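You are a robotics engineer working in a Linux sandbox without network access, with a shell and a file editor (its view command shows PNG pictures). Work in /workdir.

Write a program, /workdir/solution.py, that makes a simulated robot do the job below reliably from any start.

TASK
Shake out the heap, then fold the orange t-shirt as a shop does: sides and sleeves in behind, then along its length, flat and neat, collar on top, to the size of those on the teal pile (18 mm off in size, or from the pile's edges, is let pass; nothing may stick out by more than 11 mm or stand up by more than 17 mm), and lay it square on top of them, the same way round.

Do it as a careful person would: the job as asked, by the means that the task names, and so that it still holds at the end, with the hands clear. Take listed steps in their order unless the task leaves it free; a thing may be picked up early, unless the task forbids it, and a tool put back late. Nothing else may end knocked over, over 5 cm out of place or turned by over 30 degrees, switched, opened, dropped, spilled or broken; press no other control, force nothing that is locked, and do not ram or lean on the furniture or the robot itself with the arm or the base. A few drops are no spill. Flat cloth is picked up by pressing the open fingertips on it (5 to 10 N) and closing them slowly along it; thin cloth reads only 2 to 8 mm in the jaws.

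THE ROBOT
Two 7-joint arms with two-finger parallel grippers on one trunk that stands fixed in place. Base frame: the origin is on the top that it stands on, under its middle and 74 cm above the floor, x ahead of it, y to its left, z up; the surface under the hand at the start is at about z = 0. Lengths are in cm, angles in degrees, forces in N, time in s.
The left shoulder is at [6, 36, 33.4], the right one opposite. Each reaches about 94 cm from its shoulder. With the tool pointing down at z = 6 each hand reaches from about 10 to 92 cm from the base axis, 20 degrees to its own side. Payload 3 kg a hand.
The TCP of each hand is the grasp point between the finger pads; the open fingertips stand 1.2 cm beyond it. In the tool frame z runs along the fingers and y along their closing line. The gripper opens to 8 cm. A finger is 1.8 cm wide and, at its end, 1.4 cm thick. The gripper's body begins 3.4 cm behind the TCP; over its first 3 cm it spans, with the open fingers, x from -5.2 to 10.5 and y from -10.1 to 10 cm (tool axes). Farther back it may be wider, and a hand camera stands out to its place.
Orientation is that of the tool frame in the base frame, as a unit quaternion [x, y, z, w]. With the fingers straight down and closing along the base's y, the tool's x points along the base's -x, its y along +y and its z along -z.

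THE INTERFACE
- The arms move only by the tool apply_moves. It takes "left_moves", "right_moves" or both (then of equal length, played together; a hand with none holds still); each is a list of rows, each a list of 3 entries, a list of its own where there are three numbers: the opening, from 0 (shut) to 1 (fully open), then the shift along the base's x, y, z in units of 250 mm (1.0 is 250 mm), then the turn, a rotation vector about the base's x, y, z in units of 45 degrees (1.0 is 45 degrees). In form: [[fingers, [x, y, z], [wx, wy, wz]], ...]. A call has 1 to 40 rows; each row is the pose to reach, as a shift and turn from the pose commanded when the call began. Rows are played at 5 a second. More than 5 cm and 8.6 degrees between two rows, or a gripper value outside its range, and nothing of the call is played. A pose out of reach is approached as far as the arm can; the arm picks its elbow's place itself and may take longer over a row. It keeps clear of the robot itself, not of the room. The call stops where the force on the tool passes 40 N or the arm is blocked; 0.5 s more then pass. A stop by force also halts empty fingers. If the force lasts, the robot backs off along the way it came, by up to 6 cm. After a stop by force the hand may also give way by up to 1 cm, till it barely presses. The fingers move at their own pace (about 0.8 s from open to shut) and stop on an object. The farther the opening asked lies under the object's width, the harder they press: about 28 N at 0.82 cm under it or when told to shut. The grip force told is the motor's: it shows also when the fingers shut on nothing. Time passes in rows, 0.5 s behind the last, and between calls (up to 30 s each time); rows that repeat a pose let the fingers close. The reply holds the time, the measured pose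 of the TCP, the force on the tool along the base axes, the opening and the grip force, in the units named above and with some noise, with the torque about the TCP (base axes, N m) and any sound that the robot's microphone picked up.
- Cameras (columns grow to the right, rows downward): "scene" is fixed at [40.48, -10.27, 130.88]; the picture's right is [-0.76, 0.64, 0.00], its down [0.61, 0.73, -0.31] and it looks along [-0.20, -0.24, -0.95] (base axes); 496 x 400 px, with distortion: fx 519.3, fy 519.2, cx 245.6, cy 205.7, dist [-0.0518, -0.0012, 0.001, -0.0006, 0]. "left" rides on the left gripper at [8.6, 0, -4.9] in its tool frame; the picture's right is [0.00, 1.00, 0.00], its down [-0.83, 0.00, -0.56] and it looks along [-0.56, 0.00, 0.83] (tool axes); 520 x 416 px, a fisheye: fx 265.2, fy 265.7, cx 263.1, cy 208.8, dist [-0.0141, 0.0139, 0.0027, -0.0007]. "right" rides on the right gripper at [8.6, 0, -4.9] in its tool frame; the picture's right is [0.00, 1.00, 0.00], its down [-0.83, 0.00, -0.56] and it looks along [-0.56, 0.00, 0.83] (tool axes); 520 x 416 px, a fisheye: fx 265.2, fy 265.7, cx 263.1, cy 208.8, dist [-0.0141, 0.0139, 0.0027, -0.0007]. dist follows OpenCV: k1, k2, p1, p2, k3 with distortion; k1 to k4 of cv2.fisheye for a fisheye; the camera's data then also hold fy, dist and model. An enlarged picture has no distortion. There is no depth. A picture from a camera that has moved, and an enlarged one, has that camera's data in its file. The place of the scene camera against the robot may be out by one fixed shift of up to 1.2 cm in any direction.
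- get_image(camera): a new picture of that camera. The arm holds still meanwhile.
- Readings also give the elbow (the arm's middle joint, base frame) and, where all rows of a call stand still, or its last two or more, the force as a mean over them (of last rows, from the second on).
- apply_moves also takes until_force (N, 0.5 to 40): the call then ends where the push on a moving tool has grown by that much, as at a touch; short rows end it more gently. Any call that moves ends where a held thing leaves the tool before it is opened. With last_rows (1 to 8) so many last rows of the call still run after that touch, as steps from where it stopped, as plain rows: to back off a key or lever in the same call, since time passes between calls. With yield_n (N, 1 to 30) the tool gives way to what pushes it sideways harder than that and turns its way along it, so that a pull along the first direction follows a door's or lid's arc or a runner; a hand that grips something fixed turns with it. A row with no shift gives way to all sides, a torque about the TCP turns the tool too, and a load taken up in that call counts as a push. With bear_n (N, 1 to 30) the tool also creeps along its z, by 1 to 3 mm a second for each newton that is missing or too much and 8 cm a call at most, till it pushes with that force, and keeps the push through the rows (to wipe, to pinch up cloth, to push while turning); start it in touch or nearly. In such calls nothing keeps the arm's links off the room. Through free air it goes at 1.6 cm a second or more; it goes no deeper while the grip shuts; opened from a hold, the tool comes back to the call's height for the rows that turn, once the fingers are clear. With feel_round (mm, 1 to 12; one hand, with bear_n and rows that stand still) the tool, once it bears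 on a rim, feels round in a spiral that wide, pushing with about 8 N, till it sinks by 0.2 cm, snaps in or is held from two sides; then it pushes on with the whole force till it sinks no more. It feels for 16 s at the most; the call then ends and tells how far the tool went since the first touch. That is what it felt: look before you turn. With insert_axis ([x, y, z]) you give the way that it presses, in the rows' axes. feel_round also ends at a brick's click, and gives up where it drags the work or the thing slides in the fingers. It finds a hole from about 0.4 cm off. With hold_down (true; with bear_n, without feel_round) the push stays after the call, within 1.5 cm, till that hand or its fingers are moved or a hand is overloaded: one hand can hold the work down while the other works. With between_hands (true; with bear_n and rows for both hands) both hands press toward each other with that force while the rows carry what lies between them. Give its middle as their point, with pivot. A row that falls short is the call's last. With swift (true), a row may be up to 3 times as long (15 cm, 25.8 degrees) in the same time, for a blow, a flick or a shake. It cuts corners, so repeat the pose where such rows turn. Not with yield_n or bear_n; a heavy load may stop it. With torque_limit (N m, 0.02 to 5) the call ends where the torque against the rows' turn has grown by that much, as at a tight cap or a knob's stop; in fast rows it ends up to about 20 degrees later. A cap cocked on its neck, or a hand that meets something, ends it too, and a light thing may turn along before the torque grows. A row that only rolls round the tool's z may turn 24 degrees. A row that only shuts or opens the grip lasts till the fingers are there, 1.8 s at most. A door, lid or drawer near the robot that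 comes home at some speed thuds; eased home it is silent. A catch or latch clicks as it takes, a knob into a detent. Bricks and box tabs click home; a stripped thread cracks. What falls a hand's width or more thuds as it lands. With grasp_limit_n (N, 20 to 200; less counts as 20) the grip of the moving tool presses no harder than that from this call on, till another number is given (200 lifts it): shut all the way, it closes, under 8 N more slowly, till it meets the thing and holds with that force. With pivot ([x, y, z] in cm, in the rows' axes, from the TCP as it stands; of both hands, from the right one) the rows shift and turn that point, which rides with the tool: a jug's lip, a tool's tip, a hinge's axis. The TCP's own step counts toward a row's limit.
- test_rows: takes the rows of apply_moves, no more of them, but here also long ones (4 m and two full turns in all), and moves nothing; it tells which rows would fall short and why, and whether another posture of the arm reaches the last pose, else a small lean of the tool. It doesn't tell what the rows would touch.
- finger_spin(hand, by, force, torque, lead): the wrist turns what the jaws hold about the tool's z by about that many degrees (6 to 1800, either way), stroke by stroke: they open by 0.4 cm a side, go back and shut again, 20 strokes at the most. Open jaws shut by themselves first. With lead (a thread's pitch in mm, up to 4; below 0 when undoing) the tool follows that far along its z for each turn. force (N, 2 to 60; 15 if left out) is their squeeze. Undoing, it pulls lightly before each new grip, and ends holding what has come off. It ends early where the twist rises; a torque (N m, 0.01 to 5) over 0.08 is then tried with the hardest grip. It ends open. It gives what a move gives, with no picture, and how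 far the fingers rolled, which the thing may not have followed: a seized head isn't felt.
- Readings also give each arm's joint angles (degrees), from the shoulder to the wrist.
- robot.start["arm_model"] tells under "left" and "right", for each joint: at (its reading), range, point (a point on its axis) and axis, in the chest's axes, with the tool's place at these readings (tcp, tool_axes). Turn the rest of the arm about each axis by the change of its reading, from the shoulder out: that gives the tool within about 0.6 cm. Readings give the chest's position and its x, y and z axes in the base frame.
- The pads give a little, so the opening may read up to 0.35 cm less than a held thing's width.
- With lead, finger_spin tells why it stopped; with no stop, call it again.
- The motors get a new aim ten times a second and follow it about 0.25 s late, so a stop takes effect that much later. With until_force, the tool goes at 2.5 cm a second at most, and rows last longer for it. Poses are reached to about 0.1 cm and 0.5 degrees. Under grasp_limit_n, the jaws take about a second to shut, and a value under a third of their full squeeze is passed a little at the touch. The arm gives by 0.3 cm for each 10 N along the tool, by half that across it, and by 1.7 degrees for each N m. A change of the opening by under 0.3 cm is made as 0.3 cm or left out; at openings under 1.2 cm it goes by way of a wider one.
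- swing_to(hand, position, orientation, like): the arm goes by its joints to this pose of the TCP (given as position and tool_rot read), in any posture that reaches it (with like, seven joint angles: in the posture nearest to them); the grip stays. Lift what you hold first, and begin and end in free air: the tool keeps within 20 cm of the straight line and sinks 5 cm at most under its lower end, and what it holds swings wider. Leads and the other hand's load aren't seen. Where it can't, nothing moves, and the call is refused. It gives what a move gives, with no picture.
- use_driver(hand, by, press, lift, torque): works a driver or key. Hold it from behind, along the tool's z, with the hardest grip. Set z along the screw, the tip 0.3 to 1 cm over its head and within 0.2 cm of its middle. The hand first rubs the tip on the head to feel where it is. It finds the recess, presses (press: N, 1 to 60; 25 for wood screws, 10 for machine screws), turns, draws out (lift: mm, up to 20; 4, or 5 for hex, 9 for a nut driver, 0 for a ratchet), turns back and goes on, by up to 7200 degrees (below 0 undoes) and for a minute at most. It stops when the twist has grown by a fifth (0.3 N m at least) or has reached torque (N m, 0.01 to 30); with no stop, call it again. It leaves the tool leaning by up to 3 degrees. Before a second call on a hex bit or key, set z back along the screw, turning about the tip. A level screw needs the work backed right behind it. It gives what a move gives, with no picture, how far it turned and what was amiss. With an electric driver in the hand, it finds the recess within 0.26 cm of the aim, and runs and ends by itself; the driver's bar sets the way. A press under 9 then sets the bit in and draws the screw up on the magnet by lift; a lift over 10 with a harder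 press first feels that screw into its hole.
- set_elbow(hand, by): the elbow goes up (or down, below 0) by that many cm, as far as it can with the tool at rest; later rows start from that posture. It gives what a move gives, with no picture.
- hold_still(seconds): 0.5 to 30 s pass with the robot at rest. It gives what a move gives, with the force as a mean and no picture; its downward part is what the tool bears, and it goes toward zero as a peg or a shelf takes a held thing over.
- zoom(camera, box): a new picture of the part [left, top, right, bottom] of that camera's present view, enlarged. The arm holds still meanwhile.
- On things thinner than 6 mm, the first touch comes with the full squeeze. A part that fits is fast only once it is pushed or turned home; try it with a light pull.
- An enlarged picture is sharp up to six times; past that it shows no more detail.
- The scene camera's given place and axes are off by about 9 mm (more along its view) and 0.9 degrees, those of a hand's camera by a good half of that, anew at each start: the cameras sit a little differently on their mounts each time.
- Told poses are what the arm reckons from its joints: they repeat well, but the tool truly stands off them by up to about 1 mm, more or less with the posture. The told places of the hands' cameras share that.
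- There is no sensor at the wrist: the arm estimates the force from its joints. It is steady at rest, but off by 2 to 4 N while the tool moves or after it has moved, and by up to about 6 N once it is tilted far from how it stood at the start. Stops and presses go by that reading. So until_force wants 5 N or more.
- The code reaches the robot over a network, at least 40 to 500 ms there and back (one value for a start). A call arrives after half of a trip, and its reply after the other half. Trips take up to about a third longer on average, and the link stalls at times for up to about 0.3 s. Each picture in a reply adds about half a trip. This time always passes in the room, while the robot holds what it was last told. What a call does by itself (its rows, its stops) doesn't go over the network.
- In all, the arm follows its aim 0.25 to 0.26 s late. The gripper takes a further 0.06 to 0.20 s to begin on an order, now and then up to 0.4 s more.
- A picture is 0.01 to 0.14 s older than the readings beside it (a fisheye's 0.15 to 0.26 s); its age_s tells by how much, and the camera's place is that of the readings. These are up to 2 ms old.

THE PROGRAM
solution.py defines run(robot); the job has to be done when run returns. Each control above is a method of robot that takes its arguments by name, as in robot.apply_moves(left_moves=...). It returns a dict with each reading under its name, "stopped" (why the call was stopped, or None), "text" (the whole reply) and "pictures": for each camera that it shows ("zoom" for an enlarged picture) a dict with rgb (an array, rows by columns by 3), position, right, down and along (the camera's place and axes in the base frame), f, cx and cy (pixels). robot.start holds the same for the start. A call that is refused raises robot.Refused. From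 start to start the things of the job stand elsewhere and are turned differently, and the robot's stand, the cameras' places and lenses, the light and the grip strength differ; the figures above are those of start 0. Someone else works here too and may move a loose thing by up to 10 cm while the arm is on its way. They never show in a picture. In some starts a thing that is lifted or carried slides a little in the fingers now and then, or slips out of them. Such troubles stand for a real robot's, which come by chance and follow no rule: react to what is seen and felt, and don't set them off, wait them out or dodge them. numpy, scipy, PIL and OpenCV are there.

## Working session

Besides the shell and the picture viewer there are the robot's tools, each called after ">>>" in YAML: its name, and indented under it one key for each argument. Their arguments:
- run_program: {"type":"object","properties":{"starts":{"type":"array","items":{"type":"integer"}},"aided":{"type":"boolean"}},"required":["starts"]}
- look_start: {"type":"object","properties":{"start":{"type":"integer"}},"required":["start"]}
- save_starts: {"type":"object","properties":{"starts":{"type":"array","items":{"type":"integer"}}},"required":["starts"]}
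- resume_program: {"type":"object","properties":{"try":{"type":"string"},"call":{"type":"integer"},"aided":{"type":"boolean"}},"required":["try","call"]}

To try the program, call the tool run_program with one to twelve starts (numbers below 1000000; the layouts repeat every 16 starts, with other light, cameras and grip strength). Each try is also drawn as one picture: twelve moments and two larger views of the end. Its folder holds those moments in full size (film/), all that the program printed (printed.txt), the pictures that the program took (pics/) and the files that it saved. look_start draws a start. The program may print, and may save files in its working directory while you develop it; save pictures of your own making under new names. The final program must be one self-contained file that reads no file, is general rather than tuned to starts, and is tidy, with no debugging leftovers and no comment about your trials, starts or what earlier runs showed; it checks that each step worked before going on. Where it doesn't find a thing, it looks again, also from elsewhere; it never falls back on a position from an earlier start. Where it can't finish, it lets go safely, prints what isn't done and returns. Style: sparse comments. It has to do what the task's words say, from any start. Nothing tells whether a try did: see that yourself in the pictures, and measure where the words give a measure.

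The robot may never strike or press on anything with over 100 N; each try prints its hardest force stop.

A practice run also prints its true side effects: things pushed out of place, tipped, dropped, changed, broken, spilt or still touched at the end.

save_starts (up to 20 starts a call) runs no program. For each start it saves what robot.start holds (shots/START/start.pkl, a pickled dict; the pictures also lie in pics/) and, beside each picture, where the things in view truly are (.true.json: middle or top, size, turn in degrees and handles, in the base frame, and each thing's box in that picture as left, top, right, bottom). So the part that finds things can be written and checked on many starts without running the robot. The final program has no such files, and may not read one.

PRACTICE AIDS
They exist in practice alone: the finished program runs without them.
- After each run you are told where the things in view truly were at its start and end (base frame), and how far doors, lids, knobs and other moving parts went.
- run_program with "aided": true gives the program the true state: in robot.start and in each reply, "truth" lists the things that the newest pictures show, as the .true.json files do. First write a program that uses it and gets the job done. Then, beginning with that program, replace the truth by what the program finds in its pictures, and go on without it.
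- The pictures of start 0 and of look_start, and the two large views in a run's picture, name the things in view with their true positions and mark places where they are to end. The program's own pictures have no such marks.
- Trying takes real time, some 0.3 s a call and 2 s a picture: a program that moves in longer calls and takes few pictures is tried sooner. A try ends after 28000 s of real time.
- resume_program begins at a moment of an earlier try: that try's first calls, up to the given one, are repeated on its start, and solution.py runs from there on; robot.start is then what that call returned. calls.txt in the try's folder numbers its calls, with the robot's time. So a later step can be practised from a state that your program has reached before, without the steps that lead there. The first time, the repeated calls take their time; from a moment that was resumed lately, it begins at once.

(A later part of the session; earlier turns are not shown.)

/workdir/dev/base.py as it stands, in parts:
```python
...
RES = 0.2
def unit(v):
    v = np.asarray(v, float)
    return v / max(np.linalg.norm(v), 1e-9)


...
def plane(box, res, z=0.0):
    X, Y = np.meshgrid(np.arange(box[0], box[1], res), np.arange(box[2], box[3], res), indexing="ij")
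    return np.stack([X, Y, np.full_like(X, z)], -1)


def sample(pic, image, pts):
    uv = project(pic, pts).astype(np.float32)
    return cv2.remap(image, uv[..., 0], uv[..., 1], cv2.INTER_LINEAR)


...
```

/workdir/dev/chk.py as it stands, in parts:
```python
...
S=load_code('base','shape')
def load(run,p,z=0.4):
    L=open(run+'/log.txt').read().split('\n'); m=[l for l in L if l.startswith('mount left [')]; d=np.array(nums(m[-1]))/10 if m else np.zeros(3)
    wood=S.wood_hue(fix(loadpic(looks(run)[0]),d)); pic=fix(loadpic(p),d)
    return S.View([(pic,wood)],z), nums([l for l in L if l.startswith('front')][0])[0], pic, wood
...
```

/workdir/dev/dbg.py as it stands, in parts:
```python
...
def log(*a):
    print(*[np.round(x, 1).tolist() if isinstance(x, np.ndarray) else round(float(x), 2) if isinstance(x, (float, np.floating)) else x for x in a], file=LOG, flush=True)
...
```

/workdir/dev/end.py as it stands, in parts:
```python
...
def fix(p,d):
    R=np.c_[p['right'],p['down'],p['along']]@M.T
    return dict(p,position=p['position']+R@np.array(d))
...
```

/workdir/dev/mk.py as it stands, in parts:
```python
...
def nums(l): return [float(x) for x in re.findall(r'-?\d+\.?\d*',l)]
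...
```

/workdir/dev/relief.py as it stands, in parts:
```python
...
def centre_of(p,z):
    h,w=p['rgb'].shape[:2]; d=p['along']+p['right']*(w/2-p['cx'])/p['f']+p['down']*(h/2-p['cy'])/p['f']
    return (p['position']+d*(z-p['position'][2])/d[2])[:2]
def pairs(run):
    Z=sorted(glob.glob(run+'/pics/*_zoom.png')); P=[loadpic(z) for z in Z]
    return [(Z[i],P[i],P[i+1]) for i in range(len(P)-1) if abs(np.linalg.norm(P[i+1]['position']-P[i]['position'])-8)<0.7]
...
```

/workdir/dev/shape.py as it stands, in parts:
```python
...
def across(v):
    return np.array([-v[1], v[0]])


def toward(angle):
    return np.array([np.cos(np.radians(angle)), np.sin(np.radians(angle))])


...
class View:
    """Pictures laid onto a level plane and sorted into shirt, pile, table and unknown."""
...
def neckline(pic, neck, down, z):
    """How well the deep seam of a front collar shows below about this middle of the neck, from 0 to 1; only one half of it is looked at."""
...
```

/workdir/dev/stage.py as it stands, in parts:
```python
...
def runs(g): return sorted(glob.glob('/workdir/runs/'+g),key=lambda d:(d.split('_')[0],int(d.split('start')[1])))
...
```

```bash
cd /workdir/dev; cat chk.py end.py stage.py strip.py fake.py show.sh viz.py relief.py; ls ../runs | tail -30; nproc; free -g
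```

```text
import sys; sys.path.insert(0,'/workdir/dev')
from end import *
from stage import runs, after, looks
S=load_code('base','shape')
def load(run,p,z=0.4):
    L=open(run+'/log.txt').read().split('\n'); m=[l for l in L if l.startswith('mount left [')]; d=np.array(nums(m[-1]))/10 if m else np.zeros(3)
    wood=S.wood_hue(fix(loadpic(looks(run)[0]),d)); pic=fix(loadpic(p),d)
    return S.View([(pic,wood)],z), nums([l for l in L if l.startswith('front')][0])[0], pic, wood
if __name__=='__main__':
  for run in runs('043_*')+runs('036_*'):
    for m,p in after(run):
        if m not in('flip','lay_open'): continue
        view,front,pic,_=load(run,p); y=view.xy[view.shirt][:,1].mean()
        if m=='flip':
            within=view.xy[...,0]<front-0.3
            lie=S.fit_lie(view,True,within,[[x,y,a,1,0,-7,18-x] for x in (26,29,32) for a in (76,83,90)])
        else:
            within=(view.xy[...,0]>26)&(view.xy[...,0]<front-0.3)
            lie=S.fit_lie(view,False,within,[[x,y,a,1,0] for x in (25,29,33,37) for a in (80,90)])
        a,b=view.xy[view.shirt&within],view.xy[view.table&within]
        oa,ob=lie.outside(a),-lie.outside(b)
        depth=ndimage.distance_transform_edt(~view.shirt)*0.2
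        def gap(uv):
            i=np.round((lie.place(uv)-[S.BOX[0],S.BOX[2]])/0.2).astype(int); return depth[i[0],i[1]]
        print(run[-11:].replace('_start',':'),m,'miss %.3f over %.1f at %s under %.1f at %s'%(lie.miss,oa.max(),lie.cut(a[oa.argmax()]).round(),ob.max(),lie.cut(b[ob.argmax()]).round()),'scale %.3f shear %.3f'%tuple(lie.q[3:5]),'gaps',[round(gap(np.array(uv)),1) for uv in([5.65,0],[-5.65,0],[-16.6,47.4])])
"""end.py NCOLS PX RUNGLOB [packet]: last stereo pair in the pile's frame."""
import sys,re; sys.path.insert(0,'/workdir/dev')
from viz import *
from base import *
from relief import pairs, centre_of
M=np.c_[[0,1,0],[-0.826,0,-0.564],[-0.564,0,0.826]]
def fix(p,d):
    R=np.c_[p['right'],p['down'],p['along']]@M.T
    return dict(p,position=p['position']+R@np.array(d))
def frame(c,yaw,z,half=15,res=0.06):
    a=np.array([np.cos(np.radians(yaw)),np.sin(np.radians(yaw))]); s=np.array([-a[1],a[0]])
    A,S=np.meshgrid(np.arange(-half,half,res),np.arange(-half,half,res),indexing='ij')
    xy=c+A[...,None]*a+S[...,None]*s
    return np.dstack([xy,np.full_like(A,z)]),a,s
def relief(a,b,P,ax,res):
    def grey(p):
        g=sample(p,p['rgb'],P).astype(np.float32).sum(2); g=np.log(g+10)
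        g=cv2.GaussianBlur(g,(0,0),0.7)-cv2.GaussianBlur(g,(0,0),6); g/=np.sqrt(cv2.GaussianBlur(g*g,(0,0),8))+0.004
        return np.clip(128+45*g,0,255).astype(np.uint8)
    dis=cv2.DISOpticalFlow_create(cv2.DISOPTICAL_FLOW_PRESET_MEDIUM); dis.setFinestScale(0); dis.setPatchSize(12); dis.setPatchStride(3)
    flow=dis.calc(grey(a),grey(b),None)[...,::-1]*res@np.array(ax)
    z=P[0,0,2]; B=(b['position']-a['position'])[:2]; n=np.linalg.norm(B); d=-(flow@B)/n; H=a['position'][2]-z
    return z+H*d/(n+d)
def nums(l): return [float(x) for x in re.findall(r'-?\d+\.?\d*',l)]
def draw(run,px,packet):
    L=open(run+'/log.txt').read().split('\n')
    m=[l for l in L if l.startswith('mount left [')]; d=np.array(nums(m[-1]))/10 if m else np.zeros(3)
    PP=[p for p in pairs(run) if (centre_of(p[1],2)[1]<3)!=packet]
    if not PP: return
    n,a,b=PP[-1]; a,b=fix(a,d),fix(b,d); res=0.06
    if packet:
        v=nums([l for l in L if l.startswith('bundle')][-1]); yaw=v[3]+180; c=np.array(v[4:6])-12*np.array([np.cos(np.radians(yaw)),np.sin(np.radians(yaw))]); z0=0; size=(23.1,20.6)
    else:
        v=nums([l for l in L if l.startswith('pile [')][-1]); c=np.array(v[:2]); yaw=v[4]-90; z0=4.1; size=(max(v[2:4]),min(v[2:4]))
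    P,ax,s=frame(c,yaw,z0+1.4)
    h=relief(a,b,P,(ax,s),res); im=sample(a,a['rgb'],P)
    lg=np.log(cv2.GaussianBlur(im.astype(np.float32),(0,0),1)+3); hue=lg[...,0]-lg[...,1]
    mid=hue[200:300,200:300].mean(); mask=biggest(ndimage.binary_opening(hue>mid-0.17,iterations=3)); mask=ndimage.binary_fill_holes(mask)
    I,J=np.nonzero(mask); A,S=I*res-15,J*res-15
    inner=ndimage.binary_erosion(mask,iterations=10); hs=cv2.medianBlur(h.astype(np.float32),5)[inner]
    T=[l for l in L if 'truth' in l]; top=T[-1].split()[-1] if T and not packet else ''
    txt=['len %.1f (%.1f..%.1f) wid %.1f (%.1f..%.1f)'%(np.ptp(A),A.min(),A.max(),np.ptp(S),S.min(),S.max()),'h50 %.1f h90 %.1f h99.5 %.1f top %s'%(*np.percentile(hs,[50,90,99.5]),top)]
    print(run.split('/')[-1],*txt,'pile',size)
    col=cv2.applyColorMap(np.clip((h-z0)/5*255,0,255).astype(np.uint8),cv2.COLORMAP_TURBO); col[~mask]//=4
    im=np.ascontiguousarray(np.clip(im*(105/np.median(im[mask][:,0])*1.3),0,255).astype(np.uint8)[...,::-1])
    for g,colr in ((0,(0,255,0)),(1.1,(0,255,255))):
        p=[int((15+k*(size[i]/2+g))/res) for k in(-1,1) for i in (1,0)]; cv2.rectangle(im,p[:2],p[2:],colr,1)
    out=cv2.resize(np.hstack([im,col]),(2*px,px),interpolation=cv2.INTER_AREA)
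    cv2.putText(out,run.split('/')[-1],(3,px-4),0,0.42,(255,255,255),1)
    for k,t in enumerate(txt): cv2.putText(out,t,(px-20,11+k*(px-15)),0,0.38,(255,255,255),1)
    return out
if __name__=='__main__':
    ims=[draw(d,int(sys.argv[2]),k) for d in sorted(glob.glob('/workdir/runs/'+sys.argv[3]),key=lambda d:(d.split('_')[0],int(d.split('start')[1]))) for k in ((True,False) if len(sys.argv)>4 else (False,))]
    cv2.imwrite('/workdir/pics/a.png',tile([i for i in ims if i is not None],int(sys.argv[1])))
"""stage.py NCOLS RES MOVE RUNGLOB: the look that follows each such move."""
import sys,re; sys.path.insert(0,'/workdir/dev')
from viz import *
def looks(run):
    P=[]
    for p in sorted(glob.glob(run+'/pics/*_left.png'))[1:]:
        d=json.load(open(p[:-4]+'.json'))
        if d['position'][2]>45 and abs(d['position'][1]-33)<3 and int(os.path.basename(p)[:3])>4: P.append(p)
    return P
def after(run):
    M=[l.split()[1] for l in open(run+'/log.txt') if l.startswith('MOVE')]
    return list(zip(M,looks(run)[1:]))
def runs(g): return sorted(glob.glob('/workdir/runs/'+g),key=lambda d:(d.split('_')[0],int(d.split('start')[1])))
if __name__=='__main__':
    ims=[]; B=(11,57,6,68); res=float(sys.argv[2])
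    for g in sys.argv[4:]:
      for run in runs(g):
        for m,p in after(run):
            if m!=sys.argv[3]: continue
            im=ortho(loadpic(p),B,res,0.5); im=np.clip(im*(105/max(40,np.median(im[im>8]))*0.9),0,255).astype(np.uint8); im=np.ascontiguousarray(im[...,::-1])
            cv2.putText(im,run.split('/')[-1].replace('_start',':')+' '+os.path.basename(p)[:3],(3,im.shape[0]-5),0,0.45,(255,255,255),1); ims.append(im)
    cv2.imwrite('/workdir/pics/a.png',tile(ims,int(sys.argv[1])))
"""strip.py NCOLS RUNS...: the strip's stereo pair, picture and heights."""
import sys; sys.path.insert(0,'/workdir/dev')
from end import *
ims=[]; res=0.08
for g in sys.argv[3:]:
  for run in sorted(glob.glob('/workdir/runs/'+g),key=lambda d:(d.split('_')[0],int(d.split('start')[1]))):
    L=open(run+'/log.txt').read().split('\n'); S=[l for l in L if l.startswith('strip')]
    if not S: continue
    m=[l for l in L if l.startswith('mount left [')]; d=np.array(nums(m[-1]))/10 if m else np.zeros(3)
    PP=[p for p in pairs(run) if centre_of(p[1],2)[1]>28]
    if not PP: continue
    n,a,b=PP[-1]; a,b=fix(a,d),fix(b,d); v=nums(S[-1]); c=(np.array(v[4:6])+v[6:8])/2
    al=np.array([np.cos(np.radians(v[3])),np.sin(np.radians(v[3]))]); ax=np.array([al[1],-al[0]])
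    A,B=np.meshgrid(np.arange(-13,13,res),np.arange(-26.5,26.5,res),indexing='ij'); P=np.dstack([c+A[...,None]*ax+B[...,None]*al,np.full_like(A,0.9)])
    h=relief(a,b,P,(ax,al),res); im=sample(a,a['rgb'],P); im=np.ascontiguousarray(np.clip(im*(135/np.median(im[...,0])),0,255).astype(np.uint8)[...,::-1])
    for u in(-10.5,10.5): im[int((13+u)/res),::3]=(0,255,0)
    col=cv2.applyColorMap(np.clip(h/4*255,0,255).astype(np.uint8),cv2.COLORMAP_TURBO)
    hs=cv2.medianBlur(h.astype(np.float32),5)[50:-50,40:-40]
    t='%s w %.1f %.1f h50 %.1f max %.1f'%(run.split('/')[-1],v[0],v[1],np.median(hs),np.percentile(hs,99.8)); print(t)
    out=np.vstack([im,col]); w=int(sys.argv[2]); out=cv2.resize(out,(w,out.shape[0]*w//out.shape[1]),interpolation=cv2.INTER_AREA)
    cv2.putText(out,t,(3,12),0,0.42,(255,255,255),1); ims.append(out)
cv2.imwrite('/workdir/pics/a.png',tile(ims,int(sys.argv[1])))
"""Dry run of solution.py against a stub that only checks row limits and reach."""
import sys, pickle, runpy, numpy as np, os
from scipy.spatial.transform import Rotation as Rot
class Fake:
    class Refused(Exception): pass
    def __init__(s, n=0):
        s.start = pickle.load(open(f'/workdir/shots/{n}/start.pkl','rb')); s.r = dict(s.start); s.t=0
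    def apply_moves(s, **kw):
        r = dict(s.r); k = 3 if kw.get('swift') else 1
        for h in ('left','right'):
            rows = kw.get(h+'_moves')
            if not rows: continue
            assert len(rows) <= 40
            p=np.zeros(3); q=Rot.identity()
            for g,d,w in rows:
                d=np.array(d)*25; w=Rot.from_rotvec(np.array(w)*45,degrees=True)
                assert 0<=g<=1 and np.linalg.norm(d-p)<=5*k and np.degrees((w*q.inv()).magnitude())<=8.6*k, (h,np.linalg.norm(d-p),np.degrees((w*q.inv()).magnitude()))
                p,q=d,w
            r[h+'_position']=(np.array(r[h+'_position'])+p).tolist(); r[h+'_tool_rot']=(q*Rot.from_quat(r[h+'_tool_rot'])).as_quat().tolist(); r[h+'_opening']=max(g*8,0.4)
            n=len(rows)
        r['time_s']+=n*0.2+0.8; s.r=r
        return r
    def get_image(s, camera): return s.r
    def hold_still(s, seconds): return s.r
    def zoom(s, camera, box): return {'pictures':{'zoom':s.r['pictures']['left']}}
    def swing_to(s, hand, position, orientation, like):
        s.r=dict(s.r); s.r[hand+'_position']=position; s.r[hand+'_tool_rot']=orientation; return s.r
#!/bin/bash
# usage: show.sh RUN [grep-pattern]
for d in /workdir/runs/$1_start*; do echo "== $(basename $d)"; grep -E "${2:-.}" $d/log.txt | sed 's/out of reach, approached as far as the arm can//g; s/the arm would meet the other arm/MEET/g; s/real [0-9]* //; s/, /,/g' | cut -c1-${3:-260}; done
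import sys; sys.path.insert(0,'/workdir/dev')
import numpy as np, cv2, json, pickle, glob, os
from base import project, ortho
def loadpic(path):
    d=json.load(open(path[:-4]+'.json'))
    for k in ('position','right','down','along','dist'):
        if k in d: d[k]=np.array(d[k],float)
    d['rgb']=cv2.imread(path)[:,:,::-1].copy()
    return d
def grid(im,box,res,step=10):
    im=np.ascontiguousarray(im[:,:,::-1])
    for x in range(int(np.ceil(box[0]/step))*step,int(box[1]),step):
        r=int(round((x-box[0])/res)); im[r,::4]=(255,255,255); cv2.putText(im,str(x),(2,r-2),0,0.4,(0,255,255),1)
    for y in range(int(np.ceil(box[2]/step))*step,int(box[3]),step):
        c=int(round((y-box[2])/res)); im[::4,c]=(255,255,255); cv2.putText(im,str(y),(c+2,12),0,0.4,(0,255,255),1)
    return im
def tile(ims,n,w=None):
    if w: ims=[cv2.resize(i,(w,int(i.shape[0]*w/i.shape[1])),interpolation=cv2.INTER_AREA) for i in ims]
    H=max(i.shape[0] for i in ims); W=max(i.shape[1] for i in ims)
    out=np.zeros((H*((len(ims)+n-1)//n),W*min(n,len(ims)),3),np.uint8)
    for k,i in enumerate(ims):
        if i.ndim==2: i=np.dstack([i]*3)
        out[k//n*H:k//n*H+i.shape[0],k%n*W:k%n*W+i.shape[1]]=i
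    return out
def load_code(*names):
    ns={}
    for n in names: exec(open(f'/workdir/dev/{n}.py').read(),ns)
    import types; return types.SimpleNamespace(**ns)
def draw_lie(S,im,lie,box,res,col=(0,255,0)):
    C=S.CUT; pts=np.vstack([np.linspace(a,b,20) for a,b in zip(C,np.roll(C,-1,0))])
    xy=lie.place(pts); px=np.c_[(xy[:,1]-box[2])/res,(xy[:,0]-box[0])/res]
    cv2.polylines(im,[np.round(px).astype(np.int32)],True,col,1)
    return im
import sys; sys.path.insert(0,'/workdir/dev')
from viz import *
from base import plane
from scipy import ndimage
def relief(a,b,box,res,z):
    def grey(p):
        g=ortho(p,box,res,z).astype(np.float32).sum(2); g=np.log(g+10)
        g=cv2.GaussianBlur(g,(0,0),0.7)-cv2.GaussianBlur(g,(0,0),6); g/=np.sqrt(cv2.GaussianBlur(g*g,(0,0),8))+0.004
        return np.clip(128+45*g,0,255).astype(np.uint8)
    dis=cv2.DISOpticalFlow_create(cv2.DISOPTICAL_FLOW_PRESET_MEDIUM); dis.setFinestScale(0); dis.setPatchSize(12); dis.setPatchStride(3)
    flow=dis.calc(grey(a),grey(b),None)[...,::-1]*res
    B=(b['position']-a['position'])[:2]; n=np.linalg.norm(B); d=-(flow@B)/n; H=a['position'][2]-z
    return z+H*d/(n+d)
def centre_of(p,z):
    h,w=p['rgb'].shape[:2]; d=p['along']+p['right']*(w/2-p['cx'])/p['f']+p['down']*(h/2-p['cy'])/p['f']
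    return (p['position']+d*(z-p['position'][2])/d[2])[:2]
def pairs(run):
    Z=sorted(glob.glob(run+'/pics/*_zoom.png')); P=[loadpic(z) for z in Z]
    return [(Z[i],P[i],P[i+1]) for i in range(len(P)-1) if abs(np.linalg.norm(P[i+1]['position']-P[i]['position'])-8)<0.7]
def draw(name,a,b,px=330):
    half=a['rgb'].shape[1]/2/a['f']*a['position'][2]*0.95; c=centre_of(a,2); z=5 if c[1]<3 else 1
    half=min(half,27); hx=min(half,16); box=(c[0]-hx,c[0]+hx,c[1]-half,c[1]+half); res=half/260
    h=relief(a,b,box,res,z); lo=4 if z==5 else 0
    col=cv2.applyColorMap(np.clip((h-lo)/5*255,0,255).astype(np.uint8),cv2.COLORMAP_TURBO)
    im=ortho(a,box,res,z+1); im=np.clip(im*(95/np.median(im)),0,255).astype(np.uint8); im=grid(im,box,res)
    out=np.hstack([im,col]); out=cv2.resize(out,(out.shape[1]*px//out.shape[0],px),interpolation=cv2.INTER_AREA)
    cv2.putText(out,name.split('runs/')[1].replace('/pics/',' ')[:-9],(5,px-5),0,0.45,(255,255,255),1)
    return out
if __name__=='__main__':
    ims=[draw(*p,px=int(sys.argv[2])) for r in sys.argv[3:] for d in sorted(glob.glob('/workdir/runs/'+r)) for p in pairs(d)]
    cv2.imwrite('/workdir/pics/a.png',tile(ims,int(sys.argv[1])))
036_start9
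037_start4
038_start4
039_start4
040_start4
041_start4
042_start0
042_start1
042_start11
042_start12
042_start13
042_start14
042_start15
042_start2
042_start3
042_start6
042_start8
042_start9
043_start32
043_start33
043_start34
043_start35
043_start36
043_start37
043_start38
043_start39
043_start40
043_start41
043_start42
043_start47
2
               total        used        free      shared  buff/cache   available
Mem:               3           0           3           0           0           3
Swap:              0           0           0
```

```bash
cd /workdir/dev; python end.py 3 250 '043_*'; ls ../runs/043_start32; ls ../runs/043_start32/film; cat ../runs/043_start32/log.txt | cut -c1-220 | tail -60
```

```text
043_start32 len 24.8 (-11.5..13.3) wid 23.4 (-12.2..11.2) h50 6.8 h90 8.1 h99.5 8.7 top 8.4 pile (23.1, 20.7)
043_start33 len 25.1 (-13.0..12.1) wid 23.7 (-12.1..11.6) h50 6.6 h90 7.9 h99.5 8.2 top 8.2 pile (23.1, 20.7)
043_start34 len 25.2 (-12.3..12.9) wid 24.4 (-11.1..13.3) h50 7.1 h90 7.8 h99.5 8.3 top 7.7 pile (23.1, 20.6)
043_start35 len 24.3 (-11.4..12.9) wid 22.9 (-11.2..11.7) h50 6.9 h90 7.9 h99.5 8.5 top 8.3 pile (23.0, 20.2)
043_start36 len 26.1 (-12.9..13.2) wid 22.4 (-10.4..12.1) h50 7.0 h90 8.1 h99.5 8.8 top 8.2 pile (23.1, 20.6)
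043_start38 len 23.8 (-10.4..13.4) wid 23.3 (-11.3..11.9) h50 7.0 h90 8.0 h99.5 8.8 top 8.5 pile (22.9, 20.5)
043_start40 len 25.3 (-13.1..12.2) wid 24.2 (-12.8..11.5) h50 6.8 h90 7.5 h99.5 8.1 top 7.7 pile (23.2, 20.7)
043_start41 len 25.2 (-12.1..13.1) wid 21.9 (-10.4..11.5) h50 7.4 h90 8.3 h99.5 8.8 top 8.5 pile (23.1, 20.6)
043_start42 len 25.1 (-12.2..12.9) wid 22.8 (-11.0..11.8) h50 7.0 h90 7.8 h99.5 8.4 top 8.1 pile (23.1, 20.7)
043_start47 len 24.9 (-11.6..13.3) wid 21.3 (-9.9..11.4) h50 7.2 h90 7.9 h99.5 8.1 top 7.8 pile (22.9, 20.6)
calls.txt
film
film.png
log.txt
pics
printed.txt
solution.py
00_0s.png
01_19s.png
02_42s.png
03_59s.png
04_79s.png
05_99s.png
06_122s.png
07_145s.png
08_178s.png
09_215s.png
10_254s.png
11_290s.png
taut 45.35 [0.1, 0.3, 1.5, 5.3]
shaken real 1643 sim 150.6 L [49.0, 60.3, 45.0] 0.34 [-1.0, 0.6, 0.5] R [49.0, 17.1, 45.1] 0.34 [2.7, 0.7, -0.3] 
laid real 1706 sim 157.0 L [21.5, 59.9, 3.0] 0.34 [0.5, -0.3, 0.5] R [16.5, 17.1, 3.0] 0.34 [2.7, -0.8, 0.2] 
    joints [-37.1, 11.1, -15.1, 166.9, 16.4, 13.4, -75.8] [50.3, 34.8, 25.3, 125.4, -33.5, 26.2, 19.3]
   truth [[23.9, 60.6, 0.9], [43.4, 58.4, 1.4], [50.9, 21.6, 1.1], [30.2, 24.6, 1.1], [23.3, 14.0, 0.2]] open 0.73 top 2.7
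half folded [26.2, 36.5, 83.1, 1.0, 0.0, -5.1, -9.4] miss 0.02 fold at [8.8, 10.1]
sleeve [49.6, 20.0] [-24.9, 10.3] 34.14 hem [44.4, 57.4] [-15.5, 46.4] 25.65
pinch 0.33 7 real 1766 sim 174.0 L [44.4, 57.4, 1.5] 0.23 [-2.5, -0.2, 5.9] R [49.2, 20.9, 1.5] 0.23 [0.4, -1.3, 7.4] 
outer real 1807 sim 178.0 L [37.3, 58.0, 3.0] 0.23 [0.9, 1.1, -0.5] R [26.8, 23.8, 7.1] 0.23 [3.9, -0.4, 0.4] 
   truth [[24.4, 60.4, 0.9], [36.3, 59.0, 1.5], [23.7, 24.1, 2.2], [30.4, 24.5, 0.5], [23.3, 14.1, 0.2]] open 0.57 top 2.9
strip 21.68 22.38 length 48.4 heading 83.82 ends [25.4, 12.4] [30.6, 60.5]
   truth [[24.4, 60.4, 0.9], [36.3, 59.0, 1.5], [23.7, 24.1, 2.2], [30.4, 24.5, 0.5], [23.3, 14.1, 0.2]] open 0.57 top 2.9
   truth [[24.4, 60.4, 0.9], [36.3, 59.0, 1.5], [23.7, 24.1, 2.2], [30.4, 24.5, 0.5], [23.3, 14.1, 0.2]] open 0.57 top 2.9
swing real 1848 sim 195.3 L [50.0, 33.1, 18.0] 8.02 [-0.9, 1.3, -0.5] R [37.9, -38.1, 37.6] 8.02 [-0.2, 0.3, 0.3] 
    joints [-81.5, 21.7, 84.8, 138.3, -25.2, 55.1, -157.4] [-31.0, -47.9, 22.5, 150.8, 16.7, 75.1, -64.6]
swing real 1853 sim 199.7 L [50.0, 33.0, 18.0] 8.02 [-1.3, 1.5, -0.4] R [29.9, 8.0, 19.9] 8.02 [1.8, 0.1, 0.7] 
    joints [-81.5, 21.7, 84.9, 138.3, -25.2, 55.2, -157.3] [2.7, 4.0, 60.3, 139.1, -24.7, 36.0, 82.4]
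down real 1864 sim 203.5 L [34.2, 14.7, 1.7] 3.69 [-2.1, -0.5, 3.3] R [17.3, 15.4, 1.7] 3.69 [1.3, -0.6, 1.7] 
edge real 1894 sim 205.7 L [34.3, 15.8, 1.7] 0.38 [-3.0, -1.3, 3.8] R [17.4, 16.6, 1.8] 0.19 [1.8, 0.7, 3.9] 
up real 1908 sim 206.9 L [34.3, 15.9, 4.2] 0.34 [-2.4, -0.8, -1.0] R [17.4, 16.5, 4.2] 0.19 [-0.3, 0.5, -0.4] 
   truth [[24.4, 60.3, 0.8], [36.3, 58.9, 1.5], [23.7, 23.7, 2.2], [30.5, 24.2, 0.5], [23.4, 15.2, 3.0]] open 0.55 top 4.5
   truth [[24.4, 60.3, 0.8], [36.3, 58.9, 1.5], [23.7, 23.7, 2.2], [30.5, 24.2, 0.5], [23.4, 15.2, 3.0]] open 0.55 top 4.5
shoulders {'right': array([17.27870048, 13.85647024]), 'left': array([33.78118158, 13.33704298])} 8.23 8.23 {'left': 3.5, 'right': 3.5}
held {'left': array([-8.23122048,  4.57761447]), 'right': array([8.23122048, 3.31677174])}
   truth [[30.1, 25.8, 0.9], [41.9, 27.0, 1.5], [46.1, 13.7, 7.9], [35.3, 7.3, 0.5], [35.7, 4.7, 18.9]] open 0.33 top 21.0
   truth [[30.1, 25.8, 0.9], [41.9, 27.0, 1.5], [45.2, 13.4, 7.6], [35.3, 7.3, 0.5], [35.7, 4.7, 18.9]] open 0.33 top 21.0
hem [[46.6, 28.8], [24.9, 26.4]] [23.6, 23.5] [np.float64(96.9), np.float64(96.0)] 21.82
   truth [[30.1, 25.8, 0.9], [41.9, 27.0, 1.5], [41.8, 18.0, 0.5], [34.7, 8.4, 0.5], [34.1, 19.8, 10.2]] open 0.29 top 12.2
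   truth [[30.1, 25.8, 0.9], [41.9, 27.0, 1.5], [41.8, 18.0, 0.5], [34.7, 8.4, 0.5], [34.1, 19.8, 10.2]] open 0.29 top 12.2
hem [[46.9, 28.2], [24.9, 26.2]] [24.1, 23.4] [np.float64(96.2), np.float64(94.2)] 22.09
folded real 2135 sim 221.6 L [44.0, 28.2, 3.4] 0.34 [-2.0, -0.8, 0.6] R [27.6, 28.2, 3.4] 0.19 [0.9, 0.3, 0.6] 
    joints [-42.7, 27.6, 45.0, 147.0, -36.5, 30.6, -139.2] [77.2, 45.5, -4.9, 98.9, -14.4, 31.9, 80.9]
swing real 2279 sim 233.0 L [42.0, 2.1, 46.0] 2.85 [0.0, 0.0, -0.6] R [36.0, -20.0, 30.1] 2.81 [0.1, 0.0, 1.5] 
    joints [-7.9, -1.1, 44.9, 99.0, 13.9, 99.5, 37.0] [55.4, -39.7, -26.6, 156.7, -19.0, 61.4, 13.8]
   truth [[30.0, 27.0, 0.6], [41.7, 28.5, 0.5], [41.6, 20.3, 0.5], [33.8, 11.6, 0.4], [33.6, 30.3, 0.9]] open 0.29 top 4.2
pile [32.5, -9.6] [20.7, 23.1] 70.43 [3.4, 10.0]
bundle 22.76 22.26 23.96 95.29 [38.0, 7.2]
   truth [[30.0, 27.0, 0.6], [41.7, 28.5, 0.5], [41.6, 20.3, 0.5], [33.8, 11.6, 0.4], [33.6, 30.3, 0.9]] open 0.29 top 4.2
   truth [[30.0, 27.0, 0.6], [41.7, 28.5, 0.5], [41.6, 20.3, 0.5], [33.8, 11.6, 0.4], [33.6, 30.3, 0.9]] open 0.29 top 4.2
   truth [[30.0, 27.0, 0.6], [41.7, 28.5, 0.5], [41.6, 20.3, 0.5], [33.8, 11.6, 0.4], [33.6, 30.3, 0.9]] open 0.29 top 4.2
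side left -0.26 -0.01 17
down real 2344 sim 249.0 L [46.1, 24.3, 2.0] 4.03 [-0.7, 1.1, 3.1] R [34.1, -4.1, 28.1] 3.99 [0.7, 1.2, 0.4] 
edge real 2428 sim 251.1 L [45.0, 24.2, 2.0] 0.61 [-0.2, -0.2, 2.8] R [34.1, -4.1, 28.1] 3.99 [0.6, 1.2, 0.4] 
up real 2481 sim 252.3 L [44.9, 24.2, 3.9] 0.61 [-2.4, 1.5, -1.6] R [34.1, -4.1, 28.1] 3.99 [1.1, 1.0, 0.1] 
   truth [[30.0, 27.1, 0.6], [41.7, 28.6, 1.5], [41.5, 20.7, 0.5], [33.9, 11.7, 0.4], [33.5, 30.5, 0.9]] open 0.28 top 5.9
side right 0.26 -0.03 17
down real 2811 sim 259.1 L [44.5, 24.2, 5.3] 0.61 [-0.6, 1.4, -4.7] R [26.5, 22.5, 1.9] 3.8 [1.6, 0.2, 2.6] 
edge real 2937 sim 261.2 L [44.5, 24.2, 5.3] 0.61 [-0.6, 1.3, -4.7] R [27.7, 22.6, 2.1] 0.72 [1.0, -1.0, 4.6] 
up real 3002 sim 262.4 L [44.5, 24.2, 5.3] 0.61 [-0.7, 1.3, -4.7] R [27.7, 22.6, 4.0] 0.72 [0.5, 1.9, 0.5] 
over real 3347 sim 269.2 L [47.0, -5.1, 26.0] 0.53 [0.6, 2.1, 1.9] R [41.0, -21.8, 26.1] 0.72 [1.5, -0.5, 0.6] 
    joints [2.4, 11.0, 35.2, 122.9, 45.7, 49.6, -15.5] [81.4, -57.3, -66.0, 155.0, -45.7, 58.4, -108.1]
elbow real 3450 sim 271.2 L [47.0, -5.1, 26.0] 0.53 [0.1, 0.9, 2.8] R [41.1, -21.8, 26.0] 0.72 [2.4, 0.9, -0.2] 
    joints [2.5, 11.0, 35.2, 122.9, 45.6, 49.6, -15.5] [41.7, -28.5, -25.2, 158.2, 2.6, 43.8, -144.1]
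   truth [[36.9, -18.1, 22.9], [41.5, -6.0, 22.7], [47.2, -9.9, 21.0], [44.7, -19.9, 15.3], [36.3, -13.2, 23.6]] open 0.18 top 27.9
   truth [[36.9, -18.1, 22.9], [41.5, -6.0, 22.7], [47.2, -9.9, 21.0], [44.7, -19.9, 15.3], [36.3, -13.2, 23.6]] open 0.18 top 27.9
stacked real 3679 sim 275.9 L [32.5, 0.0, 6.9] 0.53 [-0.2, 0.2, 0.5] R [26.7, -16.5, 7.0] 0.72 [2.9, -0.3, 0.8] 
    joints [4.0, 23.3, 40.1, 143.4, 64.5, 28.9, -42.4] [75.4, -0.5, -28.6, 170.1, 54.3, 17.2, -167.3]
   truth [[22.6, -12.7, 5.0], [26.8, -0.7, 4.7], [34.1, -4.9, 4.6], [38.5, -17.8, 4.6], [21.7, -8.0, 5.5]] open 0.28 top 9.6
   truth [[22.5, -12.6, 5.1], [26.9, -0.7, 4.7], [34.1, -5.0, 4.6], [38.5, -17.8, 4.6], [21.6, -8.2, 5.1]] open 0.29 top 8.4
   truth [[22.5, -12.6, 5.1], [26.9, -0.7, 4.7], [34.1, -5.0, 4.6], [38.5, -17.8, 4.6], [21.6, -8.2, 5.1]] open 0.29 top 8.4
```

View /workdir/pics/a.png

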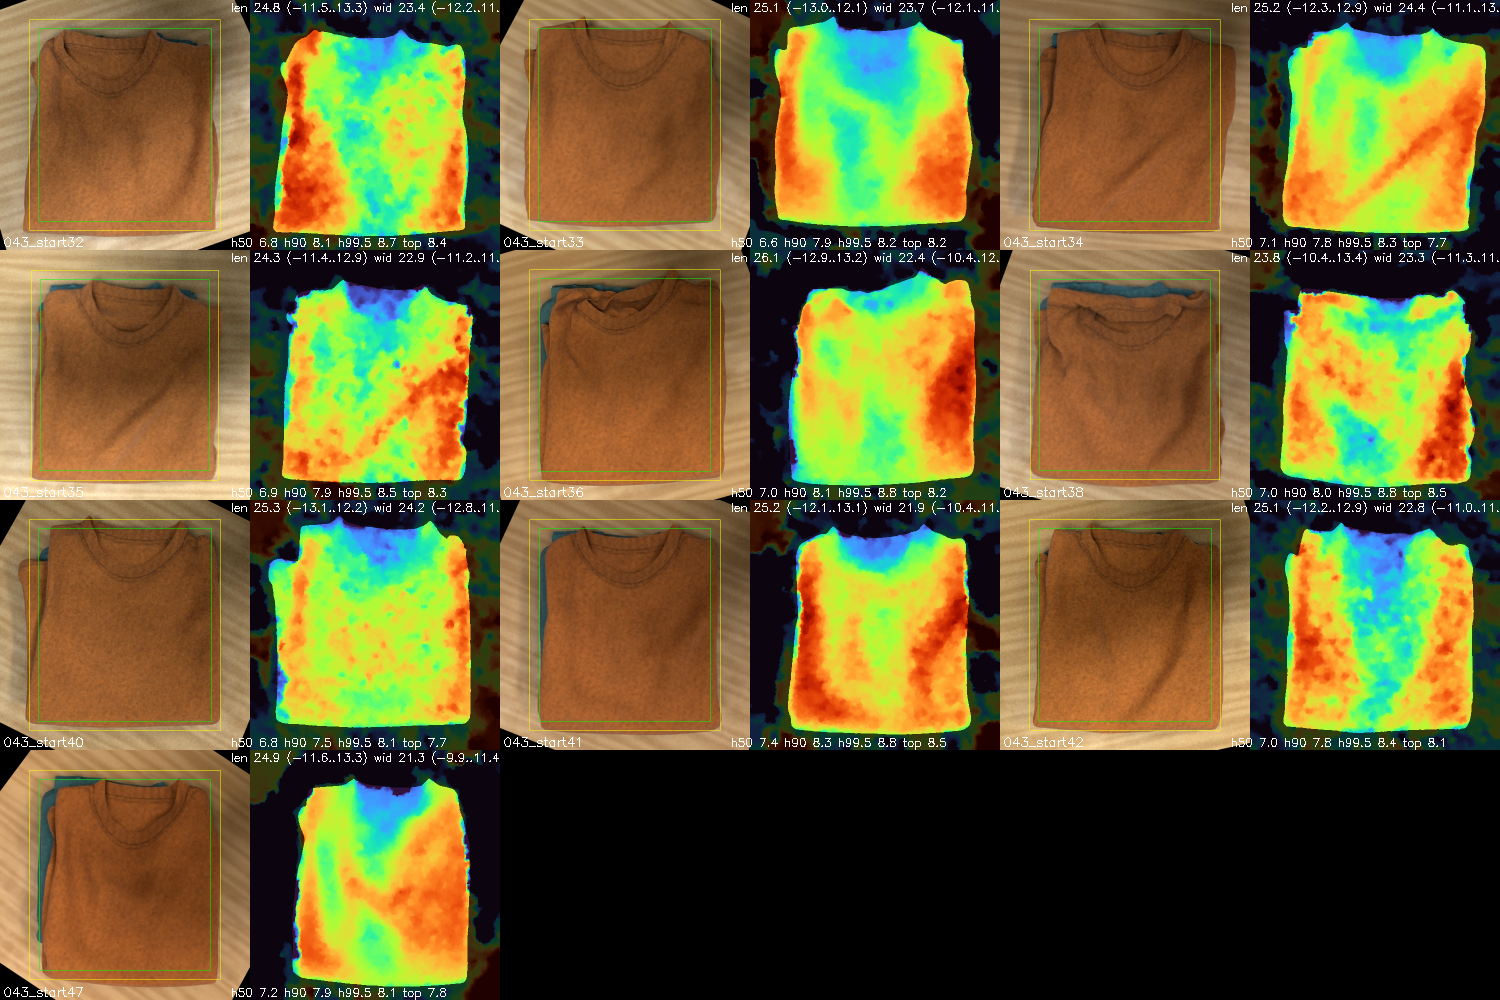

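```bash
cd /workdir/dev; cp job.py job_043.py; cp shape.py shape_043.py; cat >> shape.py <<'EOF'


def relief(a, b, centre, z):
    """Places about a centre and their heights, from two pictures taken side by side."""
    res = 0.06
    P = plane((centre[0] - 17, centre[0] + 17, centre[1] - 17, centre[1] + 17), res, z)

    def texture(pic):
        g = np.log(sample(pic, pic["rgb"], P).sum(2, dtype=np.float32) + 10)
        g = cv2.GaussianBlur(g, (0, 0), 0.7) - cv2.GaussianBlur(g, (0, 0), 6)
        return np.clip(128 + 45 * g / (np.sqrt(cv2.GaussianBlur(g * g, (0, 0), 8)) + 0.004), 0, 255).astype(np.uint8)

    matcher = cv2.DISOpticalFlow_create(cv2.DISOPTICAL_FLOW_PRESET_MEDIUM)
    matcher.setFinestScale(0)
    matcher.setPatchSize(12)
    base = (b["position"] - a["position"])[:2]
    shift = -res * matcher.calc(texture(a), texture(b), None)[..., ::-1] @ unit(base)
    heights = z + (a["position"][2] - z) * shift / (np.linalg.norm(base) + shift)
    return P[::4, ::4, :2], ndimage.median_filter(heights[::4, ::4], 7)


def rim(pts, centre, along):
    """How far an outline lies from a centre, mostly and at most, on its four sides: ahead, left, behind, right."""
    sides = []
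    for d in (along, across(along), -along, -across(along)):
        out, run = (pts - centre) @ d, (pts - centre) @ across(d)
        far = [out[np.abs(run - b) < 0.5].max() for b in np.linspace(*np.percentile(run, [8, 92]), 30)]
        sides.append((np.median(far), out.max()))
    return np.array(sides).T + RES / 2
EOF
cat > fin.py <<'EOF'
"""fin.py RUNGLOB: the program's own end measures, offline."""
import sys; sys.path.insert(0,'/workdir/dev')
from chk import *
for run in runs(sys.argv[1]):
    L=open(run+'/log.txt').read().split('\n'); m=[l for l in L if l.startswith('mount left [')]; d=np.array(nums(m[-1]))/10
    PP=[p for p in pairs(run) if centre_of(p[1],2)[1]<3]
    if not PP: continue
    n,a,b=PP[-1]; a,b=fix(a,d),fix(b,d)
    v=nums([l for l in L if l.startswith('pile [')][-1]); c=np.array(v[:2]); al=S.toward(v[4]-90)
    k=int(os.path.basename(n)[:3]); wide=sorted(p for p in glob.glob(run+'/pics/*_left.png') if int(os.path.basename(p)[:3])<k)[-1]
    view,_,pic,wood=load(run,wide,5.8); pts=view.xy[view.shirt]
    us,mo=S.rim(pts,c,al)
    xy,h=S.relief(a,b,c,6.5); q=(xy-c)@np.c_[al,S.across(al)]
    inside=(q[...,0]<us[0]-0.8)&(q[...,1]<us[1]-0.8)&(-q[...,0]<us[2]-1.5)&(-q[...,1]<us[3]-0.8)
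    top=[l for l in L if 'truth' in l][-1].split()[-1]
    print(run[-11:],'usual',us.round(1),'most',mo.round(1),'h50 %.1f max %.1f'%(np.median(h[inside]),h[inside].max()),'top',top,'neck %.2f'%S.neckline(a,c-al*(mo[2]),al,6))
    # packet
    PP=[p for p in pairs(run) if 3<centre_of(p[1],2)[1]<28]; n=PP[-1][0]; k=int(os.path.basename(n)[:3])
    wide=sorted(p for p in glob.glob(run+'/pics/*_left.png') if int(os.path.basename(p)[:3])<k)[-2]
    view,_,pic,wood=load(run,wide,1.4); pts=view.xy[view.shirt]; v=nums([l for l in L if l.startswith('bundle')][-1])
    us,mo=S.rim(pts,pts.mean(0),-S.toward(v[3])); print('      packet usual %.1f x %.1f most %.1f x %.1f'%(us[1]+us[3],us[0]+us[2],mo[1]+mo[3],mo[0]+mo[2]),'out',(mo-us).round(1),'strip',nums([l for l in L if l.startswith('strip')][-1])[:3])
    for z in (2.8,):
        view=S.View([(pic,wood)],z); pts=view.xy[view.pile].astype(np.float32); (cc,sz,an)=cv2.minAreaRect(pts); print('      pile',np.round(cc,1),np.round(sorted(sz),1),'rim',S.rim(pts,np.array(cc),al)[0].round(1))
EOF
python fin.py '043_*'
```

```text
043_start32 usual [13.  10.6 10.5 11.4] most [13.2 11.1 11.4 12.2] h50 6.8 max 8.7 top 8.4 neck 1.00
      packet usual 22.5 x 23.5 most 22.9 x 24.6 out [0.4 0.2 0.8 0.2] strip [21.68, 22.38, 48.4]
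      pile [32.5 -9.8] [20.9 23.6] rim [11.6 10.3 11.6 10.4]
043_start33 usual [11.8 11.  11.7 12. ] most [12.  11.5 12.8 12.1] h50 6.7 max 8.2 top 8.2 neck 0.99
      packet usual 22.5 x 23.4 most 23.1 x 24.5 out [0.1 0.5 1.  0.1] strip [20.74, 22.02, 49.13]
      pile [32.1 -7.1] [21.  23.6] rim [11.5 10.4 11.6 10.5]
043_start34 usual [12.6 12.1 11.1 10.4] most [12.8 13.1 12.  11.2] h50 7.1 max 8.2 top 7.7 neck 0.94
      packet usual 21.8 x 23.7 most 22.7 x 25.1 out [0.2 0.3 1.2 0.6] strip [21.16, 21.36, 48.96]
      pile [28.4 -6.1] [20.9 23.6] rim [11.5 10.3 11.6 10.4]
043_start35 usual [12.6 10.9 10.4 10.8] most [12.6 11.6 11.2 11.2] h50 6.9 max 8.5 top 8.3 neck 1.00
      packet usual 21.5 x 22.7 most 21.9 x 24.1 out [0.2 0.3 1.2 0.2] strip [21.56, 20.4, 47.6]
      pile [ 33.8 -15.7] [20.6 23.2] rim [11.5 10.1 11.5  9.8]
043_start36 usual [13.  11.7 10.5 10.2] most [13.1 11.9 12.7 10.5] h50 7.0 max 8.9 top 8.2 neck 1.00
      packet usual 21.5 x 24.6 most 22.1 x 26.5 out [0.2 0.2 1.7 0.4] strip [20.62, 21.18, 48.9]
      pile [31.5 -7.9] [20.9 23.5] rim [11.5 10.3 11.5 10.3]
043_start38 usual [12.9 11.3  9.6 11. ] most [13.2 11.7 10.4 11.4] h50 7.0 max 8.8 top 8.5 neck 0.90
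      packet usual 22.4 x 22.8 most 23.6 x 24.0 out [0.4 0.5 0.8 0.7] strip [21.97, 21.0, 46.42]
      pile [32.4 -3.8] [20.8 23.3] rim [11.4 10.2 11.4 10.4]
043_start40 usual [11.9 11.2 11.9 11.8] most [12.1 11.3 12.8 12.8] h50 6.8 max 8.1 top 7.7 neck 1.00
      packet usual 22.3 x 23.5 most 23.4 x 24.8 out [0.3 0.3 1.  0.8] strip [19.88, 22.63, 48.88]
      pile [28.5 -7. ] [21.  23.5] rim [11.6 10.3 11.5 10.3]
043_start41 usual [12.7 10.9 10.9  9.7] most [13.  11.3 11.9 10.5] h50 7.4 max 8.7 top 8.5 neck 0.98
      packet usual 20.4 x 24.0 most 21.7 x 25.4 out [0.3 0.6 1.1 0.7] strip [20.57, 19.57, 49.44]
      pile [27.7 -5.5] [20.9 23.6] rim [11.5 10.3 11.5 10.4]
043_start42 usual [12.5 11.5 11.3 10.6] most [12.8 11.6 12.  11.1] h50 7.1 max 8.4 top 8.1 neck 1.00
      packet usual 22.1 x 22.0 most 22.5 x 23.9 out [0.1 0.2 1.7 0.3] strip [21.39, 21.3, 48.71]
      pile [29.6 -9.6] [21.  23.5] rim [11.6 10.3 11.5 10.4]
043_start47 usual [13.  11.1 10.8  9.6] most [13.2 11.3 11.5  9.9] h50 7.2 max 8.1 top 7.8 neck 0.95
      packet usual 20.3 x 24.0 most 20.9 x 25.0 out [0.1 0.2 0.8 0.4] strip [19.61, 20.51, 48.79]
      pile [ 32.1 -14.5] [20.9 23.2] rim [11.4 10.4 11.1 10.4]
```

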